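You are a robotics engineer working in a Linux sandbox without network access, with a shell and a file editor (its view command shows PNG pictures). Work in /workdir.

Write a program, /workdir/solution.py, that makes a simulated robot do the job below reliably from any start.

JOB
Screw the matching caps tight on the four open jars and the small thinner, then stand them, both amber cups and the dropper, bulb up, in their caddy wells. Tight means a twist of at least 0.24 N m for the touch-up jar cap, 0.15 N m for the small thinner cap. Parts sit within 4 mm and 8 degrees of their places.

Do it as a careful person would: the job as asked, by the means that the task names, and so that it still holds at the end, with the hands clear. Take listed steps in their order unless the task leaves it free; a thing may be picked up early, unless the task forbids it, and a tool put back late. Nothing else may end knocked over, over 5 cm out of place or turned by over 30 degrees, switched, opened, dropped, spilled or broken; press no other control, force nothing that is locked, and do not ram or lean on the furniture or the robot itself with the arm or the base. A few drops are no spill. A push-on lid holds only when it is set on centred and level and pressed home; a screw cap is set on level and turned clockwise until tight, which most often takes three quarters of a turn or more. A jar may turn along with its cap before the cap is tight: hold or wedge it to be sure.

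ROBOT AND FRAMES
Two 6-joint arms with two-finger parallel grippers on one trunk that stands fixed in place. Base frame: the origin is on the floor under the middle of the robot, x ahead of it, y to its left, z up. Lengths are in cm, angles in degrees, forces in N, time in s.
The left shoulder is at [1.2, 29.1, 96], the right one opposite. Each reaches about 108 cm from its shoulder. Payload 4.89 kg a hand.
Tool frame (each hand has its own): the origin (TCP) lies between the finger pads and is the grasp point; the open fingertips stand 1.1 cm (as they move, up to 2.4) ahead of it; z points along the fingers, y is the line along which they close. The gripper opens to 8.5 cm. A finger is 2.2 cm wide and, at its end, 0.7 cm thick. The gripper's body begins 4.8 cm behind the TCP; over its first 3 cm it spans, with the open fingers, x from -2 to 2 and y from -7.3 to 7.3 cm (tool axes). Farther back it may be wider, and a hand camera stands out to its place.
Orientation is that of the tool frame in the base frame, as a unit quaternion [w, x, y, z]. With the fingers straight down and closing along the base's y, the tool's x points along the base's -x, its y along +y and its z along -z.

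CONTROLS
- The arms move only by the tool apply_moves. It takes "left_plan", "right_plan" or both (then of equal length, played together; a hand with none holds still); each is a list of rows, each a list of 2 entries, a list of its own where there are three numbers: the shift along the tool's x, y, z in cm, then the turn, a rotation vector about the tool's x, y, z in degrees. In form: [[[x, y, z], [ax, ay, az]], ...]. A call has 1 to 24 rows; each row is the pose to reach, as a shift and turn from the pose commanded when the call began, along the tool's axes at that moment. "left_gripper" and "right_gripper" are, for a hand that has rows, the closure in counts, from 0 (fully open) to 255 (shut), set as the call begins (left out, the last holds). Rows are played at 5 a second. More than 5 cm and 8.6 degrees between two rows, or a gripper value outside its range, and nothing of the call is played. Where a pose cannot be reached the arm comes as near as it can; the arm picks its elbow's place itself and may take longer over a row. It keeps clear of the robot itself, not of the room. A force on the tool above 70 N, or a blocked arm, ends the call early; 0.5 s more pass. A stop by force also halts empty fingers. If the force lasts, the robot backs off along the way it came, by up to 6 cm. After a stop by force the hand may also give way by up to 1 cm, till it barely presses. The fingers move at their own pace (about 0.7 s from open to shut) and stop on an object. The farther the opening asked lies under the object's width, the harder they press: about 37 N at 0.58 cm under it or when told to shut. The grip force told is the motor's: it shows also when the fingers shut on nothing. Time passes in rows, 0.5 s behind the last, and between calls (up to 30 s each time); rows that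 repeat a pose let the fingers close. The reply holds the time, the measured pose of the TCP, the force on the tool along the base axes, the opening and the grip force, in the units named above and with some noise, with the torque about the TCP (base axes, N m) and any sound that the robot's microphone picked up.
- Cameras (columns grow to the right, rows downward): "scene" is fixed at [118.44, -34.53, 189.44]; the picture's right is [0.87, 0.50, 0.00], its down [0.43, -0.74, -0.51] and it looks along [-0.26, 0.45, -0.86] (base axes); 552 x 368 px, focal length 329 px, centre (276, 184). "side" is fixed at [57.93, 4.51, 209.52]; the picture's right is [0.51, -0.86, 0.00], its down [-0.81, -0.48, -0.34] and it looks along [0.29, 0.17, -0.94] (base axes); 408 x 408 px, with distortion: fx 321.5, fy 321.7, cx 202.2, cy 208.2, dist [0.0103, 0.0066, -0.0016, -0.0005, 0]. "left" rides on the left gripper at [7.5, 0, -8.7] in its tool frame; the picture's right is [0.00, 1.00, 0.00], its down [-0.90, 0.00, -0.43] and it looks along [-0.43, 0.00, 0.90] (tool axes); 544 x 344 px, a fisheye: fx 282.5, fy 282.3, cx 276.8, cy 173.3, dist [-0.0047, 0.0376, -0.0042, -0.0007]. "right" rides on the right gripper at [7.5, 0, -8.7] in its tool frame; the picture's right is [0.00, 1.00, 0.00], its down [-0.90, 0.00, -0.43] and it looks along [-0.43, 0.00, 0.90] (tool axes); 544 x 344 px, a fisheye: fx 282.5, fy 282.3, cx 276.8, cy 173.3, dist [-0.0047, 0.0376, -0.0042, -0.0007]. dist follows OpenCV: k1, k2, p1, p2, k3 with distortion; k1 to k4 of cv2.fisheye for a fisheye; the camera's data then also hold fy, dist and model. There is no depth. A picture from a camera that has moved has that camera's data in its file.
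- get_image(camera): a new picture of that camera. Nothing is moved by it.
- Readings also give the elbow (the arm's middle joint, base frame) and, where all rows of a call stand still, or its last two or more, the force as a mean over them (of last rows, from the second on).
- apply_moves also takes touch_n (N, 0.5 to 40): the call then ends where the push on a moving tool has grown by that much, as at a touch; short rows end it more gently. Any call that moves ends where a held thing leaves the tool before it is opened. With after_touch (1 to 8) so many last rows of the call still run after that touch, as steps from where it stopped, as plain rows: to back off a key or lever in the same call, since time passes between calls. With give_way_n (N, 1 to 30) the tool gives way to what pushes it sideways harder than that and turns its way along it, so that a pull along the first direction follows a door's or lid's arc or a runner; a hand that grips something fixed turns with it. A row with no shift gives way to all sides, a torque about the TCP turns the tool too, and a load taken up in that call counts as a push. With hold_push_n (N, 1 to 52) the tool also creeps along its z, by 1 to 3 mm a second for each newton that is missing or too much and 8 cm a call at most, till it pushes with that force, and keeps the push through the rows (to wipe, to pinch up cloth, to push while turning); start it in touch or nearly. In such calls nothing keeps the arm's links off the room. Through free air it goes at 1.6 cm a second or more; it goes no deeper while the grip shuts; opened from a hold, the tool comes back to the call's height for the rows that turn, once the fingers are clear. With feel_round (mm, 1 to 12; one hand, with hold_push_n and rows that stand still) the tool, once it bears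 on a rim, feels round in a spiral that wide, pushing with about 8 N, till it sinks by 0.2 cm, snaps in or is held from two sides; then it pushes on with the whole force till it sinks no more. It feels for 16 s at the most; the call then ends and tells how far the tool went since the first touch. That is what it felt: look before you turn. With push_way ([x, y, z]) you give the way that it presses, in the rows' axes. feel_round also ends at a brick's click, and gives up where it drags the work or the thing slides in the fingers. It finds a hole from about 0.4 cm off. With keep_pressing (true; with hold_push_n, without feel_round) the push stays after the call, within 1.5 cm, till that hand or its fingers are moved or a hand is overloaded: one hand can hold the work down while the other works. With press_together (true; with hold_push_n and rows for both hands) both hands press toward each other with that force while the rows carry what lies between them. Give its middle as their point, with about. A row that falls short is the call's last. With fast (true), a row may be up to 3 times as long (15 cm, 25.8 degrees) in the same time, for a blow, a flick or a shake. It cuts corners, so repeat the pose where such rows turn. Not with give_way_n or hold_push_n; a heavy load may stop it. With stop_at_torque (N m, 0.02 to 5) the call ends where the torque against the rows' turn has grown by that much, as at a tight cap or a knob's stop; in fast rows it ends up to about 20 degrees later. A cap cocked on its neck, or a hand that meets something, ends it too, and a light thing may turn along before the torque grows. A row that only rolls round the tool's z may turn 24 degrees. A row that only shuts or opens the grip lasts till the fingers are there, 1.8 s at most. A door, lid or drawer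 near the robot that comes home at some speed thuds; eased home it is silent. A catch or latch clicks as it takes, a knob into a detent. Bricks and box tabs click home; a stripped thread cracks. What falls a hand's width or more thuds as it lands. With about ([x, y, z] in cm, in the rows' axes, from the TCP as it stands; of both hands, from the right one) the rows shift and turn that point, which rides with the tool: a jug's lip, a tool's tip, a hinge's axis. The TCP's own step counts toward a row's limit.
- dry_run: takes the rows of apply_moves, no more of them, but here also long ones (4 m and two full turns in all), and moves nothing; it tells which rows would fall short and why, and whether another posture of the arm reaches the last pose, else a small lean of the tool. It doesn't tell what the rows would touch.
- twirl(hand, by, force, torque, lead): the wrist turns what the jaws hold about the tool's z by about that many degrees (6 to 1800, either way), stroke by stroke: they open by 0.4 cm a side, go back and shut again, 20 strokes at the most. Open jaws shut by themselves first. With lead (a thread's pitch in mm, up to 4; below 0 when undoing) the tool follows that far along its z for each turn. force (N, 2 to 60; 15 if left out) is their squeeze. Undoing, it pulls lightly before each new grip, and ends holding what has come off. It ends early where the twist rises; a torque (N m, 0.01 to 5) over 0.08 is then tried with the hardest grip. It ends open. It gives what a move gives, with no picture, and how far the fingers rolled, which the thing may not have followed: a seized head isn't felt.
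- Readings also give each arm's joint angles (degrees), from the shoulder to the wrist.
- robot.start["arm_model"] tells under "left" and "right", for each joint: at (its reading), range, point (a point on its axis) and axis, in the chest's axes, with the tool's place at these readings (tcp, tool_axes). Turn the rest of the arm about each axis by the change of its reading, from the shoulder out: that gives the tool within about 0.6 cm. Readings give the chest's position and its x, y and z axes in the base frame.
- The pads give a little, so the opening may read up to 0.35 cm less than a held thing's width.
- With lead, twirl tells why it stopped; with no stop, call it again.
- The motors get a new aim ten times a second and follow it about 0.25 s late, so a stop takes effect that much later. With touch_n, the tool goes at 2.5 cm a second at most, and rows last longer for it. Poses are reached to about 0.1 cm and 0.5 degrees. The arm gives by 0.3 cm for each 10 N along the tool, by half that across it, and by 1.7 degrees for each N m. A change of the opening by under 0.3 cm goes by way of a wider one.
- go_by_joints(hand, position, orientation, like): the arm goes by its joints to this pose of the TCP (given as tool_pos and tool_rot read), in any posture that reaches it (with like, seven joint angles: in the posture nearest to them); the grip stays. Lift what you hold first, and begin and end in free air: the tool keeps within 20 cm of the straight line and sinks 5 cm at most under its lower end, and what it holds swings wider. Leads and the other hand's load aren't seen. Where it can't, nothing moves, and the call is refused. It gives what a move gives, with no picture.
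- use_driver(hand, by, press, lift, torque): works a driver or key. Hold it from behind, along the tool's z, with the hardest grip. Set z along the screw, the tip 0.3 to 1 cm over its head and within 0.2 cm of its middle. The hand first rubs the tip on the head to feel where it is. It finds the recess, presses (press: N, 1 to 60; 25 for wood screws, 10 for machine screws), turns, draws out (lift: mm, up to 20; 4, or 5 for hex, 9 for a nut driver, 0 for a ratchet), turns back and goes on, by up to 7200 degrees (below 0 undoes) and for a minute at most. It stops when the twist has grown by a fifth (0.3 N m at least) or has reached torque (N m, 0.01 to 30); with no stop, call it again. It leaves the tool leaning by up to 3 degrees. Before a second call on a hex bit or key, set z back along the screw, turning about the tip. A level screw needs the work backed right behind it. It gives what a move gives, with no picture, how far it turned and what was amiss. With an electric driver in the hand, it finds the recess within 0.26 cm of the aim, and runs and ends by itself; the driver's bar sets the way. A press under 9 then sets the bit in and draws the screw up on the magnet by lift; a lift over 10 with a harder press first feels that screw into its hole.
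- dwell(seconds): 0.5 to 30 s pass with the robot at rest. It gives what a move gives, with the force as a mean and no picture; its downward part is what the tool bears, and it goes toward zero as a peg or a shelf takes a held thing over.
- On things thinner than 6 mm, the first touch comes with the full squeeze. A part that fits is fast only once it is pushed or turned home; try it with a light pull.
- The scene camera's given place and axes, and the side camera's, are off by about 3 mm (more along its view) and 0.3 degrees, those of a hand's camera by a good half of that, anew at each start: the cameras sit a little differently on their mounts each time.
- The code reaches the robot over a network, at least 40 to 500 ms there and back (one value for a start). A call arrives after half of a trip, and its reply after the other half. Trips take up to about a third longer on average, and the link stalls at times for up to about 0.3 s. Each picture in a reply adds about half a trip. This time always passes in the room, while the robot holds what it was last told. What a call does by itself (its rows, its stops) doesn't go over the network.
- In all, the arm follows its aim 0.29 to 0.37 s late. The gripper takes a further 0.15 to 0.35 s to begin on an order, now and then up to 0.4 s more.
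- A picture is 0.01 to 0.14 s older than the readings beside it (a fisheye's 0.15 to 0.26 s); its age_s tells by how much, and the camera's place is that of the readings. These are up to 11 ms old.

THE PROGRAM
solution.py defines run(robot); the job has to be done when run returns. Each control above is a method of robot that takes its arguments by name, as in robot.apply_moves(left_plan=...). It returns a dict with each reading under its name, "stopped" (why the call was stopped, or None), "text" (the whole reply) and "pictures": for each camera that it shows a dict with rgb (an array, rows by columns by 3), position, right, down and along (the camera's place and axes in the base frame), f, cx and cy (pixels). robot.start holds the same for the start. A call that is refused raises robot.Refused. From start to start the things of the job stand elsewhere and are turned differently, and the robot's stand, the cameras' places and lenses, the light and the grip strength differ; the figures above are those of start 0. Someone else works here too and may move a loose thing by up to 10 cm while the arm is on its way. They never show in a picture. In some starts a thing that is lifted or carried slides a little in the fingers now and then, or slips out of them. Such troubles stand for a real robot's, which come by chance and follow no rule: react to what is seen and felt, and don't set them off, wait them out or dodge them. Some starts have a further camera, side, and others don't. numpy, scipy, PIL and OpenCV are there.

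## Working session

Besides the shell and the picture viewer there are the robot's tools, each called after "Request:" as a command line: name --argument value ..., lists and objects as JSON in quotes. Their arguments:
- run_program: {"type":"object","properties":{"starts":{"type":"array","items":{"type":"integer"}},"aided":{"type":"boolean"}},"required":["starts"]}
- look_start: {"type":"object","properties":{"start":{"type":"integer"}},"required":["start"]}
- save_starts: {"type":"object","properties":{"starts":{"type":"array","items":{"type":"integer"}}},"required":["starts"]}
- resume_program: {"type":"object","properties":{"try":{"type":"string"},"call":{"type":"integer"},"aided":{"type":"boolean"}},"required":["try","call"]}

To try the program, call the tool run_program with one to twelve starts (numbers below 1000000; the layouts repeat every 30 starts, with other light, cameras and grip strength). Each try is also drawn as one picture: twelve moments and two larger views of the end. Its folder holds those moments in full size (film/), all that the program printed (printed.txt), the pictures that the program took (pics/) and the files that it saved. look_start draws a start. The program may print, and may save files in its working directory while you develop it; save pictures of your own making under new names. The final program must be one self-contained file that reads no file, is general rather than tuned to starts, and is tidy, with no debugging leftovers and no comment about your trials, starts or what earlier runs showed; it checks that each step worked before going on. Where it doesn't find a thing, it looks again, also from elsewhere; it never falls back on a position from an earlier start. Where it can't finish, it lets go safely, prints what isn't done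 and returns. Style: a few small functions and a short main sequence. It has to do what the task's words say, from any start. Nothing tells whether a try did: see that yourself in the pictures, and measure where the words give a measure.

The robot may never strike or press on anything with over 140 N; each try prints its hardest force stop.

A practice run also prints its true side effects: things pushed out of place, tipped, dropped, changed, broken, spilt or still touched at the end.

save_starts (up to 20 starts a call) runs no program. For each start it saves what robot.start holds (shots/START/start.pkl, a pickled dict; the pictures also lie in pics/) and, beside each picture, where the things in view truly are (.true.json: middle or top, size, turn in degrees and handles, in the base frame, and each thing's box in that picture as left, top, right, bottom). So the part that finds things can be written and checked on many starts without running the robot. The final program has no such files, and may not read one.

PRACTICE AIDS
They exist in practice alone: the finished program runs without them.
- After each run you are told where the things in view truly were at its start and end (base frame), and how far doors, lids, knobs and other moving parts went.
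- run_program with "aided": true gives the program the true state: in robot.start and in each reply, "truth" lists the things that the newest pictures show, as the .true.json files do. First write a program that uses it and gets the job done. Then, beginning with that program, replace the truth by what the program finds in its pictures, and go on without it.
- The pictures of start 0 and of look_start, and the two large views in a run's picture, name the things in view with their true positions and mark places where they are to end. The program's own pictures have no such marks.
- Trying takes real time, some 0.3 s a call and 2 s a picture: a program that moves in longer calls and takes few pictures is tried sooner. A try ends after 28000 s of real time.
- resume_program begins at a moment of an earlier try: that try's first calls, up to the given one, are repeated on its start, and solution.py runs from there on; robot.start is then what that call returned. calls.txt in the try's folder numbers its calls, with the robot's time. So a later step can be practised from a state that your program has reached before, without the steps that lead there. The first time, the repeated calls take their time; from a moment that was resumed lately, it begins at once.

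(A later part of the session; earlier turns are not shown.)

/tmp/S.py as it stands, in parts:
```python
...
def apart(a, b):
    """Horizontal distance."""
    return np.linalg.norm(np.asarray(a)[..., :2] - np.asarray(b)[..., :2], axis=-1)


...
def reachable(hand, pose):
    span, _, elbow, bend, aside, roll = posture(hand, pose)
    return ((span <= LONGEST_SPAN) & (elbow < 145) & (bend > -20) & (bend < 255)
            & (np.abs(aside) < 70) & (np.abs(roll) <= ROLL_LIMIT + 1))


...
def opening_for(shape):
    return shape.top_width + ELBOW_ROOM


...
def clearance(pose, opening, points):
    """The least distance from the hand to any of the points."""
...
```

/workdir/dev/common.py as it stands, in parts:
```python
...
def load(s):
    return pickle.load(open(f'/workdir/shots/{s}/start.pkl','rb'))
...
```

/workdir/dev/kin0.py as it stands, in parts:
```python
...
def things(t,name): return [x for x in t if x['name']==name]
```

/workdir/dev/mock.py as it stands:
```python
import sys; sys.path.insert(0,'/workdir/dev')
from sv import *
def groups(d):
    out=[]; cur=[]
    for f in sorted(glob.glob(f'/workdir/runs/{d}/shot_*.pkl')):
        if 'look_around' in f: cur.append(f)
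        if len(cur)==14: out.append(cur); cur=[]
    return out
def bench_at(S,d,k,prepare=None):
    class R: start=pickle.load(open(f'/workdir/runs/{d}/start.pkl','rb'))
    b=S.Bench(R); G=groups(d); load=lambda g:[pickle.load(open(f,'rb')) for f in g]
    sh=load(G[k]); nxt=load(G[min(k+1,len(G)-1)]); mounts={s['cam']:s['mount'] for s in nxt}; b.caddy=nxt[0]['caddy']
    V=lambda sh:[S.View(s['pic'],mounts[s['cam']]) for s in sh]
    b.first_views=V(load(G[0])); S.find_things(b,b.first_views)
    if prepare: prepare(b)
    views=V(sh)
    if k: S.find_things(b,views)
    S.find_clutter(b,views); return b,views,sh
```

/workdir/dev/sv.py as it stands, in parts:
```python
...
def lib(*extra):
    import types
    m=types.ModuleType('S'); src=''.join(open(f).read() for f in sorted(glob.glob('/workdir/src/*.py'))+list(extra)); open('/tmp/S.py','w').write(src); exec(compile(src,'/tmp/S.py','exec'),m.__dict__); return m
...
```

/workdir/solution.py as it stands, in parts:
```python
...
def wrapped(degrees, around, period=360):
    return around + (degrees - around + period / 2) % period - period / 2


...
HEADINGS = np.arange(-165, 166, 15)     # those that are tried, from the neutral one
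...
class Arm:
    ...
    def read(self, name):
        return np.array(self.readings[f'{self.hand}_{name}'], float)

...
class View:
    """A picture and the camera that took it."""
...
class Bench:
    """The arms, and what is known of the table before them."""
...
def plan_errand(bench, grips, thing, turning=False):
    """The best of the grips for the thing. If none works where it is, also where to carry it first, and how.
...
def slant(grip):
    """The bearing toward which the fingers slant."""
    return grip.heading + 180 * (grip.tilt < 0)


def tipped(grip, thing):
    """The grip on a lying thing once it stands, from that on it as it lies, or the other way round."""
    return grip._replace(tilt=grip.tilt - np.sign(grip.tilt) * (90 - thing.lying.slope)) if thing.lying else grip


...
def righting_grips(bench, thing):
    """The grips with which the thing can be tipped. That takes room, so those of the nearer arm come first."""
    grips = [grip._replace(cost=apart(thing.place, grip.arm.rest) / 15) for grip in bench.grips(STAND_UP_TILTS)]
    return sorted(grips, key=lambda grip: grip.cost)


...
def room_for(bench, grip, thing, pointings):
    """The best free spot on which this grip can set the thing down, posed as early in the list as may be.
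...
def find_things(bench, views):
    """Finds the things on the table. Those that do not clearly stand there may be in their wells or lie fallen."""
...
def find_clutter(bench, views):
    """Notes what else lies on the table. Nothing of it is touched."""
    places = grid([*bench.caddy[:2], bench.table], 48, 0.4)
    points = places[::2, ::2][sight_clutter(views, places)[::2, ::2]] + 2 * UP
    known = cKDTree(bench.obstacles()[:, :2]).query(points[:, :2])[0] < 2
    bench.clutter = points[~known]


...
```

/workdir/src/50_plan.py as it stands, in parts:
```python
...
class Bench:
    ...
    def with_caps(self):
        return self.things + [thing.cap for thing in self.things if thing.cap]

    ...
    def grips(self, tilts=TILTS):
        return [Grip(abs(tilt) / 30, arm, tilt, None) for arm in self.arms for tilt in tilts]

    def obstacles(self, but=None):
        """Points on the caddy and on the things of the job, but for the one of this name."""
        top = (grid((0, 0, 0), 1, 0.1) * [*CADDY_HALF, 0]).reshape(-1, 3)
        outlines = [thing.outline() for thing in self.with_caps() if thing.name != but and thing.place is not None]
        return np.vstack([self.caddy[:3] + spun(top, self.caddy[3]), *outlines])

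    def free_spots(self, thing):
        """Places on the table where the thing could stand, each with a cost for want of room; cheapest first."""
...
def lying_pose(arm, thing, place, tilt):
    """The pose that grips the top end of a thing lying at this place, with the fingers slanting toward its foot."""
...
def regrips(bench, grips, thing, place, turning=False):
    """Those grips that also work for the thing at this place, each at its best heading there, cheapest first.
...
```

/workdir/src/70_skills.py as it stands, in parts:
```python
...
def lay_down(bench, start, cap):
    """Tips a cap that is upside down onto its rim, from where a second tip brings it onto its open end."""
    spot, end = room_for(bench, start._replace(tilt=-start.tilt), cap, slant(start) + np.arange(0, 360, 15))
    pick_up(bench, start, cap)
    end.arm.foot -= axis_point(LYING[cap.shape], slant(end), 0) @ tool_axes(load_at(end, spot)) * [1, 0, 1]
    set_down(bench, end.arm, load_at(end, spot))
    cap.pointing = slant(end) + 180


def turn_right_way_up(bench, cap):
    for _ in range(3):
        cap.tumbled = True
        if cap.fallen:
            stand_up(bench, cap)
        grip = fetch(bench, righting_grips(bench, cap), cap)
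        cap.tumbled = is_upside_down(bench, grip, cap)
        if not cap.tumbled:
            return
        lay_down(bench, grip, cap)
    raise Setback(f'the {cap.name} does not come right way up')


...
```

```bash
cd /workdir && cat src/40_vision.py
```

```text
# ---------------------------------------------------------------- seeing

FINGER_ROW = 198    # below this row a hand camera's picture shows the fingers


class View:
    """A picture and the camera that took it."""

    def __init__(self, picture, mount=np.zeros(6)):
        self.picture, self.fisheye = picture, picture.get('model') == 'fisheye'
        self.rgb = cv2.GaussianBlur(picture['rgb'].astype(np.float32), (0, 0), 0.6)
        self.rgb = self.rgb[:FINGER_ROW] if self.fisheye else self.rgb
        pixels = self.rgb[::3, ::3].reshape(-1, 3)
        self.table_colour = pixels[np.argsort(pixels.min(1))[len(pixels) * 3 // 4:-len(pixels) // 20]].mean(0)
        self.set_mount(mount)

    def set_mount(self, mount):
        axes = np.array([self.picture[name] for name in ('right', 'down', 'along')], float).T
        self.eye = np.array(self.picture['position']) + axes @ mount[:3]
        self.axes = axes @ Rotation.from_rotvec(mount[3:], degrees=True).as_matrix()

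    def pixels(self, points):
        camera = self.picture
        x, y, z = np.moveaxis((points - self.eye) @ self.axes, -1, 0)
        if self.fisheye:
            off_axis = np.hypot(x, y) + 1e-9
            angle = np.arctan2(off_axis, z)
            gain = angle * np.polyval([*camera['dist'][::-1], 1], angle ** 2) / off_axis
        else:
            gain = 1 / np.maximum(z, 1e-3)
        return np.stack([camera['f'] * gain * x + camera['cx'],
                         camera.get('fy', camera['f']) * gain * y + camera['cy']], -1)

    def colours(self, points):
        """The colour seen toward each point; NaN where it is out of view."""
        at = self.pixels(points).astype(np.float32).reshape(-1, points.shape[-2], 2)
        return cv2.remap(self.rgb, at, None, cv2.INTER_LINEAR, borderValue=(np.nan,) * 3).reshape(points.shape)

    def tints(self, points):
        return self.colours(points) / self.table_colour

    def nearness(self, points):
        """How much this view of each point counts."""
        return (25 / np.linalg.norm(points - self.eye, axis=-1)) ** 3

    def onto_level(self, points, z):
        """The points moved along their lines of sight to the height z."""
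        return self.eye + (points - self.eye) * (z - self.eye[2]) / (points[..., 2:] - self.eye[2])


def grid(centre, half, step):
    ticks = np.arange(-round(half / step), round(half / step) + 1) * step
    x, y = np.meshgrid(centre[0] + ticks, centre[1] + ticks)
    return np.stack([x, y, np.full_like(x, centre[2])], -1)


def window(size, step):
    return (round(size / step) | 1,) * 2


# A point of a thing's outline: its offset from the thing's place, the bearing across the edge, on which half it
# shows, and, where the edge is the flank of a lying cone, that cone's radius.
Mark = namedtuple('Mark', 'offset across half bulge')


def standing_marks(arcs, spokes):
    return [Mark(radius * direction(across) + height * UP, across, half, 0)
            for across in np.arange(spokes) * 360 / spokes for radius, height, half in arcs]


def lying_marks(lying, pointing):
    """The flanks and rims of its parts. The top part is smooth: all that shows on its crest runs lengthwise."""
    def on_crest(cuts, across):
        return [Mark(axis_point(lying, pointing, distance) + 0.95 * radius * UP + side * direction(pointing + 90),
                     across, WHOLE, 0) for distance, radius in cuts for side in (-0.4, 0.4)]

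    flanks = [Mark(axis_point(lying, pointing, distance), pointing + side, WHOLE, radius)
              for ends in lying.parts for distance, radius in sections(ends, 0.42)[1::2] for side in (90, -90)]
    smooth = np.linspace(*lying.parts[-1], 5)[1:-1]
    return flanks + on_crest(np.vstack(lying.parts), pointing) + on_crest(smooth, pointing + 90)


class Edges:
    """The edges of a view, laid flat on a level square, as doubled-angle directions of even strength."""

    def __init__(self, view, centre, half, step, blur):
        points = grid(centre, half, step)
        self.eye, self.corner, self.step = view.eye, points[0, 0], step
        rgb = view.colours(points)
        gx, gy = (cv2.Sobel(rgb, -1, *order) / (8 * step) for order in ((1, 0), (0, 1)))
        seen = np.isfinite(gx + gy).all(-1)
        pixel = np.linalg.norm(points - view.eye, axis=-1) / view.picture['f']
        light = cv2.blur(np.nan_to_num(rgb.mean(-1), nan=100), window(1.5, step)) + 20
        gain = (pixel / light) ** 2 * seen
        xx, yy, xy = (np.nan_to_num((a * b).mean(-1)) * gain for a, b in ((gx, gx), (gy, gy), (gx, gy)))
        strongest = cv2.dilate(xx + yy, np.ones(window(0.4, step))) + 0.03 ** 2
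        field = np.dstack([(xx - yy) / strongest, 2 * xy / strongest, seen])
        self.field = cv2.GaussianBlur(field.astype(np.float32), (0, 0), blur / step)

    def match(self, places, marks):
        """For a thing at each place: how well its marks show, and what share of them is in view."""
        away = (places[..., :2] - self.eye[:2]).astype(np.float32)
        origin = ((self.eye - self.corner)[:2] / self.step).astype(np.float32)
        total = seen = weight = 0
        for offset, across, half, bulge in marks:
            way, doubled = direction(across)[:2].astype(np.float32), direction(2 * across).astype(np.float32)
            along, depth = away @ way, float(self.eye[2] - places[0, 0, 2] - offset[2])
            points = away + offset[:2].astype(np.float32)
            if bulge:
                points += np.hypot(1, along / depth)[..., None] * (float(bulge) * way)
            scale = float(self.eye[2] - self.corner[2]) / depth / self.step
            found, shows = cv2.remap(self.field, points * scale + origin, None, cv2.INTER_LINEAR), along * half >= 0
            total, seen, weight = total + shows * (found @ doubled), seen + shows * found[..., 2], weight + shows
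        return total / weight, seen / weight


def summit(score, places):
    """The middle of the highest peak of a score."""
    above = np.maximum(score - score.max() + 0.15 * abs(score.max()) + 1e-6, 0)
    patches = cv2.connectedComponents((above > 0).astype(np.uint8))[1]
    weight = above * (patches == patches.flat[score.argmax()])
    return (places * weight[..., None]).sum((0, 1)) / weight.sum()


def pinpoint(view, place, arcs, within):
    """Where near the place the arcs fit best, how well, and what share of them is in view."""
    heights = [height for _, height, _ in arcs]
    top = place + max(heights) * UP
    foot = view.onto_level(place + min(heights) * UP, top[2])
    edges = Edges(view, (top + foot) / 2, within + 2.8 + min(apart(top, foot) / 2, 10), 0.06, 0.05)
    places = grid(place, within, 0.04)
    score, seen = edges.match(places, standing_marks(arcs, 32))
    return summit(score, places), score.max(), seen.flat[score.argmax()]


# ---------------------------------------------------------------- finding the caddy

def well_at(caddy, name):
    """The middle of a well's mouth. The caddy is given as the middle of its top and its turn."""
    return caddy[:3] + spun([*WELLS[name][:2], 0], caddy[3])


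def detail(rgb, step):
    level = np.log(rgb + 25)
    level = 2.5 * level - 1.5 * level.mean(-1, keepdims=True)
    return level - cv2.GaussianBlur(level, (0, 0), 1.2 / step)


def caddy_drawing(step):
    rings = {'blue jar': (30, 55, 160), 'red jar': (175, 35, 30), 'silver jar': (120, 125, 130),
             'black jar': (30, 30, 30)}
    points = grid((0, 0, 0), CADDY_HALF[1] + 1, step)
    points = points[:, np.abs(points[0, :, 0]) < CADDY_HALF[0] + 1.1]
    rgb = np.full(points.shape, 185, np.float32)
    rgb[(np.abs(points[..., :2]) < CADDY_HALF).all(-1)] = 160, 140, 105
    for name, well in WELLS.items():
        rgb[apart(points, well) < well[2]] = rings.get(name, 0)
        rgb[apart(points, well) < well[2] - 0.45 * (name in rings)] = 45, 35, 28
    return detail(cv2.GaussianBlur(rgb, (0, 0), 0.7), step)


def spot_caddy(view, centre, half, step=0.4):
    """The best likeness to the caddy around the centre, and the caddy's rough pose there."""
    drawing, flat = caddy_drawing(step), grid((0, 0, 0), half + 11, step)
    best = -1.0, None
    for turn in range(-90, 90, 6):
        points = spun(flat, turn) + centre
        seen = detail(np.nan_to_num(view.colours(points), nan=150), step)
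        for flip in (1, -1):
            fit = cv2.matchTemplate(seen, drawing[::flip, ::flip], cv2.TM_CCOEFF_NORMED)
            _, likeness, _, (column, row) = cv2.minMaxLoc(fit)
            if likeness > best[0]:
                middle = points[row + len(drawing) // 2, column + drawing.shape[1] // 2]
                best = likeness, np.r_[middle, (turn + 270 - 90 * flip) % 360 - 180]
    return best


def sight_wells(view, caddy, names, within):
    """Where the mouths of these wells show, at the height of the caddy's top."""
    sightings = {}
    for name in names:
        middle, score, seen = pinpoint(view, well_at(caddy, name), ((WELLS[name][2], 0, WHOLE),), within)
        if seen > 0.85 and score > 0.35:
            sightings[name] = middle
    return sightings


def calibrate(views, rough, mounts):
    """Fits the caddy's pose and the hand cameras' mounts to views, {hand: views}, of the wells.

    Also returns how many sightings agree with the fit."""
    start = np.concatenate([rough] + [mounts[hand] for hand in views])
    leeway = np.r_[1.0, 1.0, 0.08, 5.0, np.full(len(start) - 4, 0.27)]

    def misfits(unknowns, sightings):
        for seen_by_hand, mount in zip(views.values(), unknowns[4:].reshape(-1, 6)):
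            for view in seen_by_hand:
                view.set_mount(mount)
        off = [(view.pixels(well_at(unknowns[:4], name)) - pixel) / 0.4 for view, name, pixel in sightings]
        return np.concatenate([(unknowns - start) / leeway] + off)

    unknowns = start
    for within in (1.2, 0.4):
        sightings = [(view, name, view.pixels(middle)) for view in sum(views.values(), [])
                     for name, middle in sight_wells(view, unknowns[:4], WELLS, within).items()]
        unknowns = least_squares(misfits, unknowns, loss='cauchy', args=(sightings,)).x
    agreeing = (np.abs(misfits(unknowns, sightings)[len(start):].reshape(-1, 2)).max(1, initial=0) < 4).sum()
    return unknowns[:4], dict(zip(views, unknowns[4:].reshape(-1, 6))), agreeing


def over_caddy(points, caddy, margin=0.0):
    return (np.abs(spun(points - caddy[:3], -caddy[3])[..., :2]) < CADDY_HALF + margin).all(-1)


# ---------------------------------------------------------------- finding the things

# How well a thing shows (about 1 where it really is), and there its place and pointing.
Sighting = namedtuple('Sighting', 'fit place pointing', defaults=(None, None))
UNSEEN = Sighting(0.5)


def overhead(views, points):
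    """The tint at each point, blended over the views."""
    tints = np.array([view.tints(points) for view in views])
    weights = np.array([view.nearness(points) for view in views])[..., None] * np.isfinite(tints)
    return (np.nan_to_num(tints) * weights).sum(0) / (weights.sum(0) + 1e-9)


def unlikeness(tints, own):
    """How unlike a thing's own tint these are: about 1 for the next most like paint.

    Only the better half counts, as others may be spoilt by glare or by something in between."""
    tints = tints + (0.57 - tints) * np.maximum(0, 0.42 - 2 * tints.min(1))[:, None]    # bare paint lacks glass's haze
    own = np.log(np.add(own, 0.05))
    off = np.log(tints + 0.05) - own
    misfits = (off.mean(1) / 0.6) ** 2 + (off.std(1) / (0.16 + 0.25 * own.std())) ** 2
    return np.sort(misfits)[:(len(tints) + 1) // 2].mean() if len(tints) else 9.0


def tint_misfit(views, thing, place):
    """How unlike the thing's tint is what the nearest views show at this place."""
    rim = direction(np.arange(0, 360, 15)) * min(1.1, 0.4 * thing.shape.top_width)
    height = thing.lying.height if thing.lying else thing.shape.tint_height
    disc = place + height * UP + np.vstack([0.35 * rim, 0.7 * rim, rim])
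    tints = np.median([view.tints(disc) for view in sorted(views, key=lambda view: -view.nearness(place))], 1)
    shades = (1, 0.4) if thing.tumbled and not thing.lying else (1,)    # a cap is darker inside
    return min(unlikeness(tints[np.isfinite(tints).all(1)][:6] / shade, thing.tint) for shade in shades)


def likeness(views, places, outlines):
    """For each outline, a list of marks, how well it shows at each place in all the views."""
    centre, half = places.mean((0, 1)), np.ptp(places[..., 0]) / 2
    sums = np.zeros((2, len(outlines), *places.shape[:2]), np.float32)
    for view in views:
        edges, nearness = Edges(view, centre + 3 * UP, half + 12, 0.14, 0.13), view.nearness(places)
        for index, marks in enumerate(outlines):
            score, seen = edges.match(places, marks)
            sums[:, index] += np.array([score, seen]) * nearness * seen ** 2
    return sums[0] / (sums[1] + 0.15)


def standing_likeness(views, places, shapes):
    """For each shape, how well it shows at each place; about 1 where such a thing stands."""
    scores = likeness(views, places, [standing_marks(shape.arcs, 16) for shape in shapes])
    return {shape: score / shape.usual_score for shape, score in zip(shapes, scores)}


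def peaks(score, places, least):
    """Where the score is over the least and the highest for 2.5 cm around."""
    return (score > least) & (score == cv2.dilate(score, np.ones(window(5.0, places[0, 1, 0] - places[0, 0, 0]))))


def sight_standing(views, things, places, allowed):
    """For those of the things that show standing: how well, and where. In doubt, a thing is where it was."""
    scores = standing_likeness(views, places, list({thing.shape for thing in things}))
    sites = places[peaks(np.max(list(scores.values()), 0) * allowed, places, 0.55)]
    fits, spots = np.zeros((len(things), len(sites))), np.zeros((len(things), len(sites), 3))
    for column, site in enumerate(sites):
        near = apart(places, site) < 1.5
        for row, thing in enumerate(things):
            score = scores[thing.shape][near]
            spots[row, column] = places[near][score.argmax()]
            fits[row, column] = max(0, score.max() - 0.5 * tint_misfit(views, thing, spots[row, column]))
    unmoved = np.array([[thing.place is not None and apart(site, thing.place) < 1 for site in sites]
                        for thing in things])
    pairs = zip(*linear_sum_assignment(fits + 0.15 * unmoved, maximize=True))
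    return {things[row]: Sighting(fits[row, column], spots[row, column])
            for row, column in pairs if fits[row, column] > UNSEEN.fit}


def confirm(view, thing):
    """A better value for the thing's place; None if it does not show there, or shows far better nearby."""
    (place, score, _), (_, rival, _) = (pinpoint(view, thing.place, thing.shape.arcs, within) for within in (0.4, 2.0))
    if score > max(0.55 * thing.shape.usual_score, 0.8 * rival) and tint_misfit([view], thing, place) < 1.2:
        return (place + thing.place) / 2
    return None


def bulb_patches(views, centre, half):
    """The points of each level patch around the centre that has the colour and about the size of the dropper's bulb."""
    places = grid(centre, half, 0.12)
    red, green, blue = np.moveaxis(overhead(views, places), -1, 0)
    _, patches, stats, _ = cv2.connectedComponentsWithStats((red > 0.85 * (green + blue) + 0.05).astype(np.uint8))
    areas = stats[:, cv2.CC_STAT_AREA] * 0.12 ** 2
    return [places[patches == patch] for patch in np.flatnonzero((areas > 1.2) & (areas < 5.1))]


def sight_lean(views, foot):
    """How far the bulb of the dropper that stands here is off the plumb line; None if it doesn't show."""
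    plumb = foot + BULB_TO_TIP * UP
    return min((points.mean(0) - plumb for points in bulb_patches(views, plumb, 3)), key=np.linalg.norm, default=None)


def shows_at(views, thing, place):
    """Whether the thing stands at this very place."""
    if thing.shape is DROPPER:
        return sight_lean(views, place) is not None
    places = grid(place, 0.8, 0.1)
    score = standing_likeness(views, places, [thing.shape])[thing.shape]
    fit = score.max() - 0.5 * tint_misfit(views, thing, summit(score, places))
    return fit > (0.3 if thing.shape is CUP else 0.69)      # an empty well is somewhat like a cap


def tube_likeness(views, bulb, bearings):
    """How clearly a pale streak runs from the bulb toward each of the bearings."""
    along, across = direction(bearings)[:, None], direction(bearings + 90)[:, None]
    streak = bulb + 0.45 * UP + along * np.arange(2, 8, 0.2)[:, None]
    left, middle, right = (overhead(views, streak + side * across) @ [-2, 1.5, 0.5] for side in (-0.75, 0, 0.75))
    return np.median(middle - np.maximum(left, right), 1)


def sight_dropper(views, centre, half, caddy):
    """The spot under the lying dropper's bulb and the bearing of its tip; None for both if it doesn't show."""
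    best = 0.05, (None, None)
    for points in bulb_patches(views, centre + 0.7 * UP, half):
        bulb, (spread, axes) = points.mean(0) - 0.7 * UP, np.linalg.eigh(np.cov(points[:, :2].T))
        if 1.8 < spread[1] / spread[0] < 9 and not over_caddy(bulb, caddy):
            bearings = bearing(axes[:, 1]) + np.r_[-15:16, 165:196]
            streaks = tube_likeness(views, bulb, bearings)
            if streaks.max() > best[0]:
                best = streaks.max(), (bulb, bearings[streaks.argmax()])
    return best[1]


def ways_to_lie(views, thing, places, earlier):
    """Sightings of the thing lying at these places, the best first. What earlier views show too is something else."""
    pointings = np.arange(0, 360, 40 * (places[0, 1, 0] - places[0, 0, 0]))
    outlines = [lying_marks(LYING[thing.shape], pointing) for pointing in pointings]
    scores = (likeness(views, places, outlines) - np.maximum(0, likeness(earlier, places, outlines))) / 0.2
    best, pointings = scores.max(0), pointings[scores.argmax(0)]
    tops = peaks(best, places, 0.3)
    ways = [Sighting(score - 0.25 * tint_misfit(views, thing.posed(pointing), place), place, pointing)
            for score, place, pointing in zip(best[tops], places[tops], pointings[tops])]
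    return sorted(ways, key=lambda way: -way.fit)


def sight_fallen(views, thing, places, taken, earlier):
    """The best sighting of the thing lying on its side, clear of the points that other things take up."""
    rough = [way for way in ways_to_lie(views, thing, places, earlier) if apart(taken, way.place).min() > 1.2]
    fine = [way for near in rough[:4] for way in ways_to_lie(views, thing, grid(near.place, 0.6, 0.1), earlier)]
    return max(fine + [UNSEEN], key=lambda way: way.fit)


def sight_clutter(views, places):
    """The places that no view shows as bare table. Mere flecks of paint don't count."""
    tints = np.nan_to_num([view.tints(places) for view in views])
    bare = ((tints.min(-1) > 0.55) & (np.ptp(tints, axis=-1) < 0.12)).any(0)
    _, patches, stats, _ = cv2.connectedComponentsWithStats((~bare).astype(np.uint8))
    area = stats[patches, cv2.CC_STAT_AREA] * (places[0, 1, 0] - places[0, 0, 0]) ** 2
    return ~bare & (area > 2.5)
```

```bash
cd /workdir && cat dev/cap3.py; echo ------; cat dev/exp_caps2.py; echo ------; cat dev/hook.py; echo -----; cat dev/ends.py; echo ----; cat dev/endpics.py; cat dev/build.sh; ls runs; nproc; uptime
```

```text
import sys,time; sys.path.insert(0,'dev')
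from mock import *
S=lib(); G=groups('029_start5')
class R: start=pickle.load(open('runs/029_start5/start.pkl','rb'))
b=S.Bench(R); sh=[pickle.load(open(f,'rb')) for f in G[0]]; nx=[pickle.load(open(f,'rb')) for f in G[1]]; m={s['cam']:s['mount'] for s in nx}; b.caddy=nx[0]['caddy']
V=[S.View(s['pic'],m[s['cam']]) for s in sh]; S.find_things(b,V); S.find_clutter(b,V)
cap=b.things[3].cap
for arm in b.arms:
    for tilt in (45,-45):
        row=[]
        for p in range(0,360,30):
            t=cap.posed(p); sp=b.free_spots(t); n=sum(bool(S.regrips(b,[S.Grip(0,arm,tilt,None)],t,s)) for _,s in sp[::2]); row.append(n)
        print(arm.hand,tilt,len(sp),row)
------


# ---- development: a false slip, a cap upside down, a cap on its rim with a jar beside it
_T=[0]; MOST_ROUNDS=4
class _End(BaseException): pass
def _lay(bench,t,p):
    g=fetch(bench,righting_grips(bench,t),t)
    spot,end=room_for(bench,g._replace(tilt=-g.tilt),t,p+np.arange(0,360,15)); pick_up(bench,g,t); p=slant(end)
    end.arm.foot-=axis_point(LYING[t.shape],p,0)@tool_axes(load_at(end,spot))*[1,0,1]
    set_down(bench,end.arm,load_at(end,spot)); t.pointing=p
def work(bench):
    caps=[t.cap for t in bench.things if t.cap]; k=bench.caddy[0]>81
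    if _T[0]:
        for c in caps:
            if c.place is None: print('Setback (exp) unseen',c.name)
            elif c.tumbled or c.fallen: turn_right_way_up(bench,c); print('Setback (exp) righted',c.name)
        raise _End
    _T[0]=1
    t=caps[2 if k else 4]; _lay(bench,t,90); t.pointing+=180; stand_up(bench,t); t.tumbled=True; t.place=None
    print('Setback (exp) inverted',t.name)
    if k:
        j=bench.things[5]; g=fetch(bench,bench.grips([0]),j); pick_up(bench,g,j); arm=g.arm; real=arm.holds
        def once(w): arm.holds=real; return False
        arm.holds=once; arm.stay()
    else:
        t=caps[0]; _lay(bench,t,90); c=caps[1]; cup=bench.things[0]
        cup=min(bench.things[:2],key=lambda u:apart(u.place,t.place)); g=[g for g in regrips(bench,bench.grips([0]),cup,cup.place) if g.arm.hand=='right'][0]
        pick_up(bench,g,cup); set_down(bench,g.arm,load_at(g._replace(heading=wrapped(t.pointing+90,0,180)),t.place+4.0*direction(wrapped(t.pointing+90,0,180)))); t.tumbled=True; t.place=t.pointing=None
        raise Setback('(exp) set')
_run2=run
def run(robot):
    try: _run2(robot)
    except _End: pass
------


# ---- development logging
import sys, pickle, time, traceback
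np.set_printoptions(suppress=True, linewidth=250, precision=2)
_N=[0]; _SEEN={}; _B=[None]
def _short(n): return n.replace('touch-up ','').replace('small thinner','thi').replace('amber measuring ','').replace('paint ','')
def _log(arm,tag):
    r=arm.readings; h=arm.hand; p=arm.pose
    extra=[l[:160] for l in r['text'].split('\n') if l and not l.startswith(('clock','left_','right_','chest','stopped','left joints allow','right joints allow'))]
    T=[(_short(t['name']),t['centre'],t.get('yaw'),t.get('tilt')) for t in r.get('truth') or [] if apart(t['centre'],p)<6 and 'caddy' not in t['name']]
    rel=''
    if arm.load and r.get('truth'):
        c=[np.array(t['centre']) for t in r['truth'] if 'caddy' not in t['name']]
        if c:
            c=min(c,key=lambda c:np.linalg.norm(c-p[:3])); rel=f'rel{((c-p[:3])@arm.axes).round(1)}'
    print(f"t{r['clock']} {h[0]} {tag} p{p} F{r[h+'_contact_force']} M{r[h+'_moment']} w{arm.opening} g{r[h+'_grasp_force']}",rel,(r['stopped'] or '')[:130],extra or '',str(T).replace("'",'').replace(',',''))
_play=Arm.play
def _logged_play(self,rows,opening=None,**o):
    try: return _play(self,rows,opening,**o)
    finally: _log(self,' '.join(f'{k}={v}' for k,v in o.items() if k not in('push_way',) and v)+(f' open={opening:.1f}' if opening is not None else '')+f' n{len(rows)}')
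Arm.play=_logged_play
def _view(self):
    r=self.robot.get_image(camera=self.hand); _N[0]+=1; who=[f.name for f in traceback.extract_stack()]
    tag=next((w for w in ('look_around','look_again','stow') if w in who),'x')
    b=_B[0]
    pickle.dump({'pic':r['pictures'][self.hand],'cam':self.hand,'truth':r.get('truth'),'pose':self.pose,'axes':self.axes,'mount':self.mount,'caddy':b.caddy,'load':self.load and self.load.name,'foot':self.foot,
                 'things':[(t.name,t.place,t.stowed,t.cap is not None) for t in b.with_caps()]},open(f'shot_{_N[0]:03d}_{tag}.pkl','wb'))
    print('SHOT',_N[0],tag); _SEEN['truth']=r.get('truth')
    return View(r['pictures'][self.hand],self.mount)
Arm.view=_view
def _err(place):
    T=_SEEN.get('truth')
    if place is None or not T: return None
    t=min(T,key=lambda t:apart(t['centre'],place)); return _short(t['name']),(place[:2]-t['centre'][:2]).round(2)
def _wrap(name,after=None,before=None):
    f=globals()[name]
    def g(*a,**k):
        if before: print('>>',name,before(*a,**k))
        t0=time.process_time(); out=f(*a,**k)
        if after: print('<<',name,after(out,*a,**k),f'cpu{time.process_time()-t0:.1f}')
        return out
    globals()[name]=g
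_g=lambda g:g and f'{g.arm.hand} tilt {g.tilt:.0f} head {g.heading:.0f} cost {g.cost:.1f}'
_wrap('close',before=lambda b,t:t.name); _wrap('stow',before=lambda b,t:t.name); _wrap('tighten',before=lambda b,a,t:t.name)
_wrap('pick_up',before=lambda b,g,t:(t.name,_g(g))); _wrap('set_down',before=lambda b,a,p:(a.load.name,p))
_wrap('feel_down',after=lambda o,b,g,p,h:(o,g.arm.foot)); _wrap('straighten',before=lambda b,t:t.lean); _wrap('grasp',before=lambda b,a,p,t:t.name); _wrap('sight_lean',after=lambda o,*a:o)
_wrap('home_in',before=lambda g,m,**k:(g.arm.load.name,_g(g),m,g.arm.foot),after=lambda *a,**k:'home')
_wrap('dab',after=lambda o,a,p,f:f'sunk {o:.2f} at {a.point(a.foot)} lever {np.cross(UP,100*a.read("moment")-np.cross(a.axes@a.foot,a.read("contact_force")))[:2]/max(a.read("contact_force")[2],1)}')
_wrap('turn_tight',after=lambda o,*a:o)
_wrap('confirm',after=lambda o,v,t:(t.name,t.place,o,_err(o),[round(pinpoint(v,t.place,t.shape.arcs,w)[1]/t.shape.usual_score,2) for w in (.4,2)],round(tint_misfit([v],t,t.place if o is None else o),2)))
_wrap('sight_dropper',after=lambda o,*a:o); _wrap('sight_fallen',after=lambda o,v,t,*a:(t.name,o,_err(o[1]))); _wrap('sight_standing',after=lambda o,*a:{t.name:round(float(s.fit),2) for t,s in o.items()}); _wrap('stand_up',before=lambda b,t:(t.name,t.place,t.pointing)); _wrap('ways_to_lie',after=lambda o,*a:[(round(float(s),3),p[:2],round(float(a))) for s,p,a in o[:4]])
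def _sa(v,t,p):
    if t.shape is DROPPER: return None
    P=grid(p,.8,.1); s=standing_likeness(v,P,[t.shape])[t.shape]; return round(float(s.max()),2),round(tint_misfit(v,t,summit(s,P)),2),(summit(s,P)-p)[:2]
_wrap('shows_at',after=lambda o,v,t,p:(t.name,bool(o),_sa(v,t,p)))
_wrap('calibrate',after=lambda o,v,r,m:(r,o))
_wrap('glimpse_caddy',after=lambda o,b,v:b.caddy)
_wrap('survey',after=lambda o,b:[(t.name,None if t.place is None else t.place[:2],t.stowed) for t in b.with_caps()])
_init=Bench.__init__
def _binit(self,robot): _init(self,robot); _B[0]=self
Bench.__init__=_binit
_run=run
def run(robot):
    out=sys.stdout; sys.stdout=open('log.txt','w',buffering=1); pickle.dump(robot.start,open('start.pkl','wb'))
    try: _run(robot)
    except Exception: print('CRASH',traceback.format_exc())
    finally:
        sys.stdout=out; L=open('log.txt').read().split('\n')
        for l in L:
            if l.startswith(('Setback','Not done','CRASH')): print(l[:150])
        print('clock',_B[0].arms[0].readings['clock'],'surveys',_B[0].surveys,'dabs',sum(l.startswith('<< dab') for l in L),'twists',[l.split()[2][:4] for l in L if l.startswith('<< turn_tight')])
_wrap('is_upside_down',after=lambda o,b,g,c:(c.name,o,_g(g))); _wrap('lay_down',before=lambda b,g,c:c.name); _wrap('make_room',before=lambda b,t:t.name)
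-----
"""stdin: start cx cy turn | x y (4 jars, thinner, 2 cups, dropper)"""
import sys; sys.path.insert(0,'dev')
from sv import *
S=lib()
for l in sys.stdin:
    v=[float(x) for x in l.replace(',',' ').split()]
    c=np.array([v[1],v[2],76.4,v[3]+90]); P=np.reshape(v[4:],(8,2)); W={n:S.well_at(c,n) for n in S.WELLS}
    names=[min(W,key=lambda n:S.apart(W[n],p)) for p in P]
    print(int(v[0]),' '.join(f'{n[:4]} {S.apart(W[n],p):.2f}' for n,p in zip(names,P)))
----
import sys,glob,json,cv2,numpy as np
ims=[]
for d in sorted(glob.glob(f'runs/{sys.argv[1]}_start*')):
    fs=sorted(glob.glob(d+'/pics/*_right.png'))[-3:-2]
    im=cv2.imread(fs[0])[10:200,140:430]; im=cv2.resize(im,None,fx=1.5,fy=1.5,interpolation=cv2.INTER_CUBIC)
    cv2.putText(im,d.split('start')[-1],(3,16),0,0.6,(0,0,255),2); ims.append(im)
while len(ims)%3: ims.append(ims[0]*0)
cv2.imwrite('/tmp/ends.png',np.vstack([np.hstack(ims[i:i+3]) for i in range(0,len(ims),3)]))
#!/bin/bash
cd /workdir; cat src/*.py > solution.py; [ "$1" = dev ] && cat dev/hook.py >> solution.py; python3 -m py_compile solution.py && wc -l solution.py; rm -rf __pycache__
003_start28
004_start28
005_start28
006_start0
006_start1
006_start13
006_start16
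006_start19
006_start9
008_start118
008_start148
008_start28
008_start58
008_start88
009_start10
009_start11
009_start12
009_start14
009_start15
009_start16
009_start17
009_start2
009_start4
009_start5
009_start7
009_start8
010_start11
010_start14
010_start2
010_start5
010_start8
011_start11
011_start14
011_start2
011_start5
012_start0
012_start1
012_start13
012_start3
012_start4
012_start9
013_start10
013_start11
013_start12
013_start14
013_start15
013_start16
013_start17
013_start2
013_start5
013_start6
013_start7
013_start8
014_start6
015_start10
016_start10
017_start18
017_start19
018_start20
018_start21
018_start22
018_start23
018_start24
018_start25
018_start26
018_start27
018_start28
018_start29
019_start24
019_start25
019_start28
019_start29
020_start20
020_start24
020_start3
021_start1
021_start13
021_start4
021_start9
022_start0
022_start19
022_start4
023_start0
023_start28
023_start4
024_start200
024_start201
024_start202
024_start203
024_start204
024_start205
024_start206
024_start207
024_start208
024_start209
025_start205
026_start205
027_start210
027_start211
027_start212
027_start213
027_start214
027_start215
027_start216
027_start217
027_start218
027_start219
028_start5
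028_start6
029_start5
029_start6
2
 13:08:06 up 18:53,  0 users,  load average: 0.10, 0.17, 0.23
```

```bash
cd /workdir && cat > /tmp/static.py <<'E'
import ast,builtins,sys,re
src=open('solution.py').read(); tree=ast.parse(src)
top=set()
for n in tree.body:
    if isinstance(n,(ast.FunctionDef,ast.ClassDef)): top.add(n.name)
    elif isinstance(n,ast.Assign):
        for t in n.targets: top|={x.id for x in ast.walk(t) if isinstance(x,ast.Name)}
    elif isinstance(n,(ast.Import,ast.ImportFrom)): top|={a.asname or a.name for a in n.names}
import symtable
def walk(t):
    for s in t.get_symbols():
        if s.is_global() and s.is_referenced() and s.get_name() not in top and not hasattr(builtins,s.get_name()): print('UNDEF',t.get_name(),s.get_name())
        if t.get_type()=='function' and s.is_local() and not s.is_referenced() and s.get_name()!='_' and not s.get_name().startswith('.'):
            if not any(s.get_name() in [x.get_name() for x in c.get_symbols()] for c in t.get_children()): print('unused local',t.get_name(),s.get_name())
    for c in t.get_children(): walk(c)
walk(symtable.symtable(src,'s','exec'))
for n in top:
    if len(re.findall(r'\b'+n+r'\b',src))<2: print('unused',n)
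# call arity
defs={n.name:n for n in tree.body if isinstance(n,ast.FunctionDef)}
for n in ast.walk(tree):
    if isinstance(n,ast.Call) and isinstance(n.func,ast.Name) and n.func.id in defs and not any(isinstance(a,ast.Starred) for a in n.args):
        d=defs[n.func.id].args; lo=len(d.args)-len(d.defaults); got=len(n.args)+sum(k.arg in [a.arg for a in d.args] for k in n.keywords)
        if got<lo or (len(n.args)>len(d.args) and not d.vararg): print('arity',n.func.id,n.lineno)
E
python3 /tmp/static.py; cat > dev/cap4.py <<'E'
import sys,time; sys.path.insert(0,'dev')
from mock import *
S=lib()
for run in ('029_start5','029_start6'):
    G=groups(run)
    class R: start=pickle.load(open(f'runs/{run}/start.pkl','rb'))
    b=S.Bench(R); sh=[pickle.load(open(f,'rb')) for f in G[0]]; nx=[pickle.load(open(f,'rb')) for f in G[1]]; m={s['cam']:s['mount'] for s in nx}; b.caddy=nx[0]['caddy']
    V=[S.View(s['pic'],m[s['cam']]) for s in sh]; S.find_things(b,V); S.find_clutter(b,V)
    for t in b.things:
        cap=t.cap
        if not cap: continue
        t0=time.process_time()
        e=S.plan_errand(b,S.righting_grips(b,cap),cap); g=e.taker
        if not g: print(cap.name,'no grip'); continue
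        try:
            spot,end=S.room_for(b,g._replace(tilt=-g.tilt),cap,S.slant(g)+np.arange(0,360,15))
        except S.Setback as s: print(cap.name,s); continue
        keep=cap.place
        cap.place,cap.pointing=spot,S.slant(end)+180
        e2=S.plan_errand(b,S.righting_grips(b,cap),cap)
        ok=None
        if e2.taker:
            try: ok=S.room_for(b,S.tipped(e2.taker,cap),cap,[None])[0].round(1)
            except S.Setback as s: ok=str(s)
        print(run,cap.name,keep.round(1),g.arm.hand,g.tilt,round(g.heading),'->',spot.round(1),round(end.heading),'| up',e2.taker and (e2.taker.arm.hand,e2.taker.tilt,round(e2.taker.heading)),bool(e2.carrier),ok,f'{time.process_time()-t0:.1f}s')
        cap.place,cap.pointing=keep,None
E
time python3 dev/cap4.py
```

```text
unused local outline arch
unused local outline ring
unused local standing_marks arcs
unused local on_crest across
unused local calibrate mounts
unused local calibrate within
unused local overhead points
unused local tint_misfit disc
unused local bulb_patches patches
unused local ways_to_lie thing
unused local sight_fallen taken
unused local __init__ readings
unused local grips tilts
unused local obstacles but
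unused local righting_grips thing
unused local look_at distance
unused local look_at headings
unused local look_at tilts
unused local look_around mirror
unused local look_around turn
unused local look_around outward
unused local require_seen bench
unused run
029_start5 blue cap [ 70.  -28.7  74.2] right -45 75 -> [ 70.5 -28.5  74.2] -75 | up ('right', -45, -75) False [ 70.5 -28.5  74.2] 0.3s
029_start5 red cap [ 72.8 -22.9  74.2] right -45 -100 -> [ 72.  -22.5  74.2] 80 | up ('right', -45, 80) True [ 72.  -22.5  74.2] 0.4s
029_start5 silver cap [ 72.4 -15.9  74.2] right -45 -124 -> [ 72.  -16.5  74.2] 56 | up ('right', -45, 56) False [ 72.  -16.5  74.2] 0.1s
029_start5 black cap [87.4  1.5 74.2] left -45 -183 -> [ 81.  -27.   74.2] -3 | up None False None 0.2s
029_start5 thinner cap [ 76.6 -29.7  74.2] right -45 149 -> [ 76.5 -30.   74.2] -31 | up ('right', 45, 149) True [ 76.5 -30.   74.2] 0.4s
029_start6 blue cap [85.6 -8.7 74. ] right 45 44 -> [89.8 -6.6 74. ] -136 | up None False None 0.1s
029_start6 red cap [ 73.  -12.3  74. ] right -45 73 -> [ 73.3 -11.1  74. ] -92 | up ('right', -45, -92) True [ 73.3 -11.1  74. ] 0.8s
029_start6 silver cap [77.2 -2.3 74. ] right -45 -100 -> [77.8 -2.1 74. ] 80 | up ('left', -45, 80) False [77.8 -2.1 74. ] 0.1s
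029_start6 black cap [96.4  6.5 74. ] left -45 92 -> [95.8  6.9 74. ] -88 | up None False None 0.0s
029_start6 thinner cap [93.2 14.9 74. ] left -45 -174 -> [73.3 33.9 74. ] 6 | up None False None 0.1s
real	0m36.086s
user	0m37.787s
sys	0m3.343s
```

```bash
cd /workdir && cat dev/mock.py | head -40; cat > dev/cap5.py <<'E'
import sys,time; sys.path.insert(0,'dev')
from mock import *
S=lib()
for run in ('029_start5','029_start6'):
    G=groups(run)
    class R: start=pickle.load(open(f'runs/{run}/start.pkl','rb'))
    b=S.Bench(R); sh=[pickle.load(open(f,'rb')) for f in G[0]]; nx=[pickle.load(open(f,'rb')) for f in G[1]]; m={s['cam']:s['mount'] for s in nx}; b.caddy=nx[0]['caddy']
    V=[S.View(s['pic'],m[s['cam']]) for s in sh]; S.find_things(b,V); S.find_clutter(b,V)
    pickle.dump((b.caddy,b.clutter,b.footholds,[(t.place,t.pointing) for t in b.with_caps()]),open(f'/tmp/state_{run}.pkl','wb'))
    for t in b.things:
        cap=t.cap
        if not cap: continue
        row=[]
        for p in range(0,360,30):
            cap.pointing=p
            d=bool(S.regrips(b,S.righting_grips(b,cap),cap,cap.place))
            c=bool(S.regrips(b,b.grips(),cap,cap.place))
            c2=bool(S.regrips(b,b.grips((-1,)),cap,cap.place))
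            row.append('D' if d else 'c' if c else '+' if c2 else '-')
        cap.pointing=None
        print(run,cap.name,cap.place.round(1),''.join(row))
E
time python3 dev/cap5.py
```

```text
import sys; sys.path.insert(0,'/workdir/dev')
from sv import *
def groups(d):
    out=[]; cur=[]
    for f in sorted(glob.glob(f'/workdir/runs/{d}/shot_*.pkl')):
        if 'look_around' in f: cur.append(f)
        if len(cur)==14: out.append(cur); cur=[]
    return out
def bench_at(S,d,k,prepare=None):
    class R: start=pickle.load(open(f'/workdir/runs/{d}/start.pkl','rb'))
    b=S.Bench(R); G=groups(d); load=lambda g:[pickle.load(open(f,'rb')) for f in g]
    sh=load(G[k]); nxt=load(G[min(k+1,len(G)-1)]); mounts={s['cam']:s['mount'] for s in nxt}; b.caddy=nxt[0]['caddy']
    V=lambda sh:[S.View(s['pic'],mounts[s['cam']]) for s in sh]
    b.first_views=V(load(G[0])); S.find_things(b,b.first_views)
    if prepare: prepare(b)
    views=V(sh)
    if k: S.find_things(b,views)
    S.find_clutter(b,views); return b,views,sh
029_start5 blue cap [ 70.  -28.7  74.2] DDDDDDDDDDDD
029_start5 red cap [ 72.8 -22.9  74.2] DDDDDcccccDD
029_start5 silver cap [ 72.4 -15.9  74.2] DDDccDccDDcc
029_start5 black cap [87.4  1.5 74.2] Dc---ccc---c
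029_start5 thinner cap [ 76.6 -29.7  74.2] DDDcccccccDD
029_start6 blue cap [85.6 -8.7 74. ] -cDccc-ccccc
029_start6 red cap [ 73.  -12.3  74. ] DDDDccccDDDD
029_start6 silver cap [77.2 -2.3 74. ] DDDDDccccDDD
029_start6 black cap [96.4  6.5 74. ] DcD-------DD
029_start6 thinner cap [93.2 14.9 74. ] cc---------c
real	0m36.918s
user	0m38.442s
sys	0m3.295s
```

```bash
cd /workdir && python3 - <<'E'
p='src/70_skills.py'; s=open(p).read()
old='''    spot, end = room_for(bench, start._replace(tilt=-start.tilt), cap, slant(start) + np.arange(0, 360, 15))
'''
new='''    inward = 180 + np.array(sorted(HEADINGS, key=abs))      # the second tip then slants outward, which reaches farther
    spot, end = room_for(bench, start._replace(tilt=-start.tilt), cap, inward)
'''
assert old in s; s=s.replace(old,new)
old='''def turn_right_way_up(bench, cap):
    for _ in range(3):
'''
new='''def turn_right_way_up(bench, cap):
    if cap.fallen:
        cap.pointing = wrapped(cap.pointing, 0, 180)    # either end may be the open one
    for _ in range(3):
'''
assert old in s; s=s.replace(old,new)
open(p,'w').write(s)
E
dev/build.sh; awk 'length>120{print FILENAME": "FNR}' solution.py; sed -i 's/S.slant(g)+np.arange(0,360,15)/180+np.array(sorted(S.HEADINGS,key=abs))/' dev/cap4.py; time python3 dev/cap4.py
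```

```text
1485 solution.py
029_start5 blue cap [ 70.  -28.7  74.2] right -45 75 -> [ 70.5 -28.5  74.2] 135 | up ('right', -45, -90) True [ 70.5 -28.5  74.2] 1.2s
029_start5 red cap [ 72.8 -22.9  74.2] right -45 -100 -> [ 70.5 -22.5  74.2] 165 | up ('right', -45, 165) False [ 72.  -22.5  74.2] 0.2s
029_start5 silver cap [ 72.4 -15.9  74.2] right -45 -124 -> [ 70.5 -16.5  74.2] 165 | up ('right', -45, 165) False [ 70.5 -16.5  74.2] 0.2s
029_start5 black cap [87.4  1.5 74.2] left -45 -183 -> [76.5 28.5 74.2] 135 | up None False None 0.4s
029_start5 thinner cap [ 76.6 -29.7  74.2] right -45 149 -> [ 76.5 -27.   74.2] 150 | up ('right', -45, 150) False [ 76.5 -28.5  74.2] 0.3s
029_start6 blue cap [85.6 -8.7 74. ] right 45 44 -> [73.3  0.9 74. ] -45 | up ('left', -45, 135) False [80.8 -8.1 74. ] 0.8s
029_start6 red cap [ 73.  -12.3  74. ] right -45 73 -> [ 73.3 -11.1  74. ] 135 | up ('right', -45, 135) False [ 73.3 -11.1  74. ] 0.7s
029_start6 silver cap [77.2 -2.3 74. ] right -45 -100 -> [73.3 -5.1 74. ] 150 | up ('right', -45, 150) False [73.3 -5.1 74. ] 0.5s
029_start6 black cap [96.4  6.5 74. ] left -45 92 -> [80.8 26.4 74. ] -135 | up None False None 1.1s
029_start6 thinner cap [93.2 14.9 74. ] left -45 -174 -> [77.8 26.4 74. ] -150 | up None False None 0.7s
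real	0m37.723s
user	0m41.718s
sys	0m3.558s
```

```bash
cd /workdir && cat > dev/cap6.py <<'E'
import sys,time; sys.path.insert(0,'dev')
from mock import *
S=lib()
def load(run):
    class R: start=pickle.load(open(f'runs/{run}/start.pkl','rb'))
    b=S.Bench(R); b.caddy,b.clutter,b.footholds,T=pickle.load(open(f'/tmp/state_{run}.pkl','rb'))
    for t,(p,q) in zip(b.with_caps(),T): t.place,t.pointing=p,q
    return b
if __name__=='__main__':
  for run,i,spot,h in (('029_start5',6,[76.5,28.5,74.2],135),('029_start6',6,[80.8,26.4,74],-135),('029_start6',7,[77.8,26.4,74],-150)):
    b=load(run); cap=b.things[i].cap; cap.place=np.array(spot); cap.pointing=h+180
    print(b.caddy,[(t.name,t.place[:2].round()) for t in b.with_caps() if S.apart(t.place,cap.place)<15])
    print([(g.arm.hand,g.tilt,round(g.heading),round(g.cost,1)) for g in S.regrips(b,b.grips(),cap,cap.place)])
    for tilt in (45,-45,0,15,-15):
        arm=b.arms[0]; p=S.lying_pose(arm,cap,cap.place,tilt); print(tilt,p.round(1),S.reachable('left',p),round(S.clearance(p,S.opening_for(cap.shape),b.obstacles(cap.name)),2))
E
time python3 dev/cap6.py
```

```text
[78.02 -1.52 76.63 -0.25] [('blue jar', array([87., 26.])), ('red jar', array([73., 32.])), ('silver jar', array([80., 14.])), ('black jar', array([72., 15.])), ('thinner', array([72., 24.])), ('black cap', array([76., 28.]))]
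[]
45 [ 75.1  29.9  77.1 -45.   45. ] True -1.09
-45 [ 75.1  29.9  77.1 135.  -45. ] True -1.09
0 [ 76.5  28.5  77.  -45.    0. ] True -1.56
15 [ 76.3  28.7  77.2 -45.   15. ] True -1.63
-15 [ 76.3  28.7  77.2 135.  -15. ] True -1.63
[83.85 12.94 76.39 -0.1 ] [('blue jar', array([73., 27.])), ('black jar', array([93., 29.])), ('thinner', array([81., 40.])), ('black cap', array([81., 26.]))]
[]
45 [79.4 25.  76.9 45.  45. ] True -1.06
-45 [  79.4   25.    76.9 -135.   -45. ] True -1.06
0 [80.8 26.4 76.8 45.   0. ] True -0.03
15 [80.6 26.2 77.  45.  15. ] True -0.03
-15 [  80.6   26.2   77.  -135.   -15. ] True -0.03
[83.85 12.94 76.39 -0.1 ] [('blue jar', array([73., 27.])), ('thinner', array([81., 40.])), ('thinner cap', array([78., 26.]))]
[]
45 [76.1 25.4 76.8 30.  45. ] True -1.04
-45 [  76.1   25.4   76.8 -150.   -45. ] True -1.04
0 [77.8 26.4 76.7 30.   0. ] True -0.21
15 [77.5 26.2 76.9 30.  15. ] True -0.44
-15 [  77.5   26.2   76.9 -150.   -15. ] True -0.44
real	0m0.501s
user	0m0.631s
sys	0m0.049s
```

```bash
cd /workdir && cat > dev/cap7.py <<'E'
import sys,time; sys.path.insert(0,'dev')
from cap6 import *
for run in ('029_start5','029_start6'):
    b=load(run)
    for t in b.things:
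        cap=t.cap
        if not cap: continue
        t0=time.process_time()
        g=S.plan_errand(b,S.righting_grips(b,cap),cap).taker; grip=g._replace(tilt=-g.tilt); got=None; n=0
        for posed in map(cap.posed,180+np.array(sorted(S.HEADINGS,key=abs))):
            for c,spot in b.free_spots(posed):
                for there in S.regrips(b,[grip],posed,spot):
                    n+=1
                    r=S.regrips(b,S.righting_grips(b,cap),cap.posed(posed.pointing+180),spot)
                    if r and not got: got=(spot.round(1),posed.pointing,round(c,1),round(there.cost,1),r[0].arm.hand,n)
                if got: break
            if got: break
        print(run,cap.name,g.arm.hand,got,n,f'{time.process_time()-t0:.1f}')
E
time python3 dev/cap7.py
```

```text
029_start5 blue cap right (array([ 70.5, -28.5,  74.2]), np.int64(105), np.float64(0.2), np.float64(3.6), 'right', 9) 9 0.9
029_start5 red cap right (array([ 70.5, -22.5,  74.2]), np.int64(165), np.float64(0.2), np.float64(3.4), 'right', 1) 1 0.2
029_start5 silver cap right (array([ 70.5, -16.5,  74.2]), np.int64(165), np.float64(0.0), np.float64(3.6), 'right', 1) 1 0.2
029_start5 black cap left None 5 3.6
029_start5 thinner cap right (array([ 76.5, -27. ,  74.2]), np.int64(150), np.float64(0.3), np.float64(4.1), 'right', 1) 1 0.3
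029_start6 blue cap right (array([73.3,  0.9, 74. ]), np.int64(135), np.float64(0.6), np.float64(5.3), 'right', 1) 1 0.7
029_start6 red cap right (array([ 73.3, -11.1,  74. ]), np.int64(135), np.float64(0.0), np.float64(4.3), 'right', 1) 1 0.6
029_start6 silver cap right (array([73.3, -5.1, 74. ]), np.int64(150), np.float64(0.0), np.float64(4.8), 'right', 1) 1 0.4
029_start6 black cap left (array([73.3,  3.9, 74. ]), np.int64(270), np.float64(0.2), np.float64(5.3), 'left', 12) 12 2.0
029_start6 thinner cap left (array([73.3,  3.9, 74. ]), np.int64(270), np.float64(0.2), np.float64(5.8), 'left', 7) 7 2.2
real	0m6.153s
user	0m11.788s
sys	0m0.032s
```

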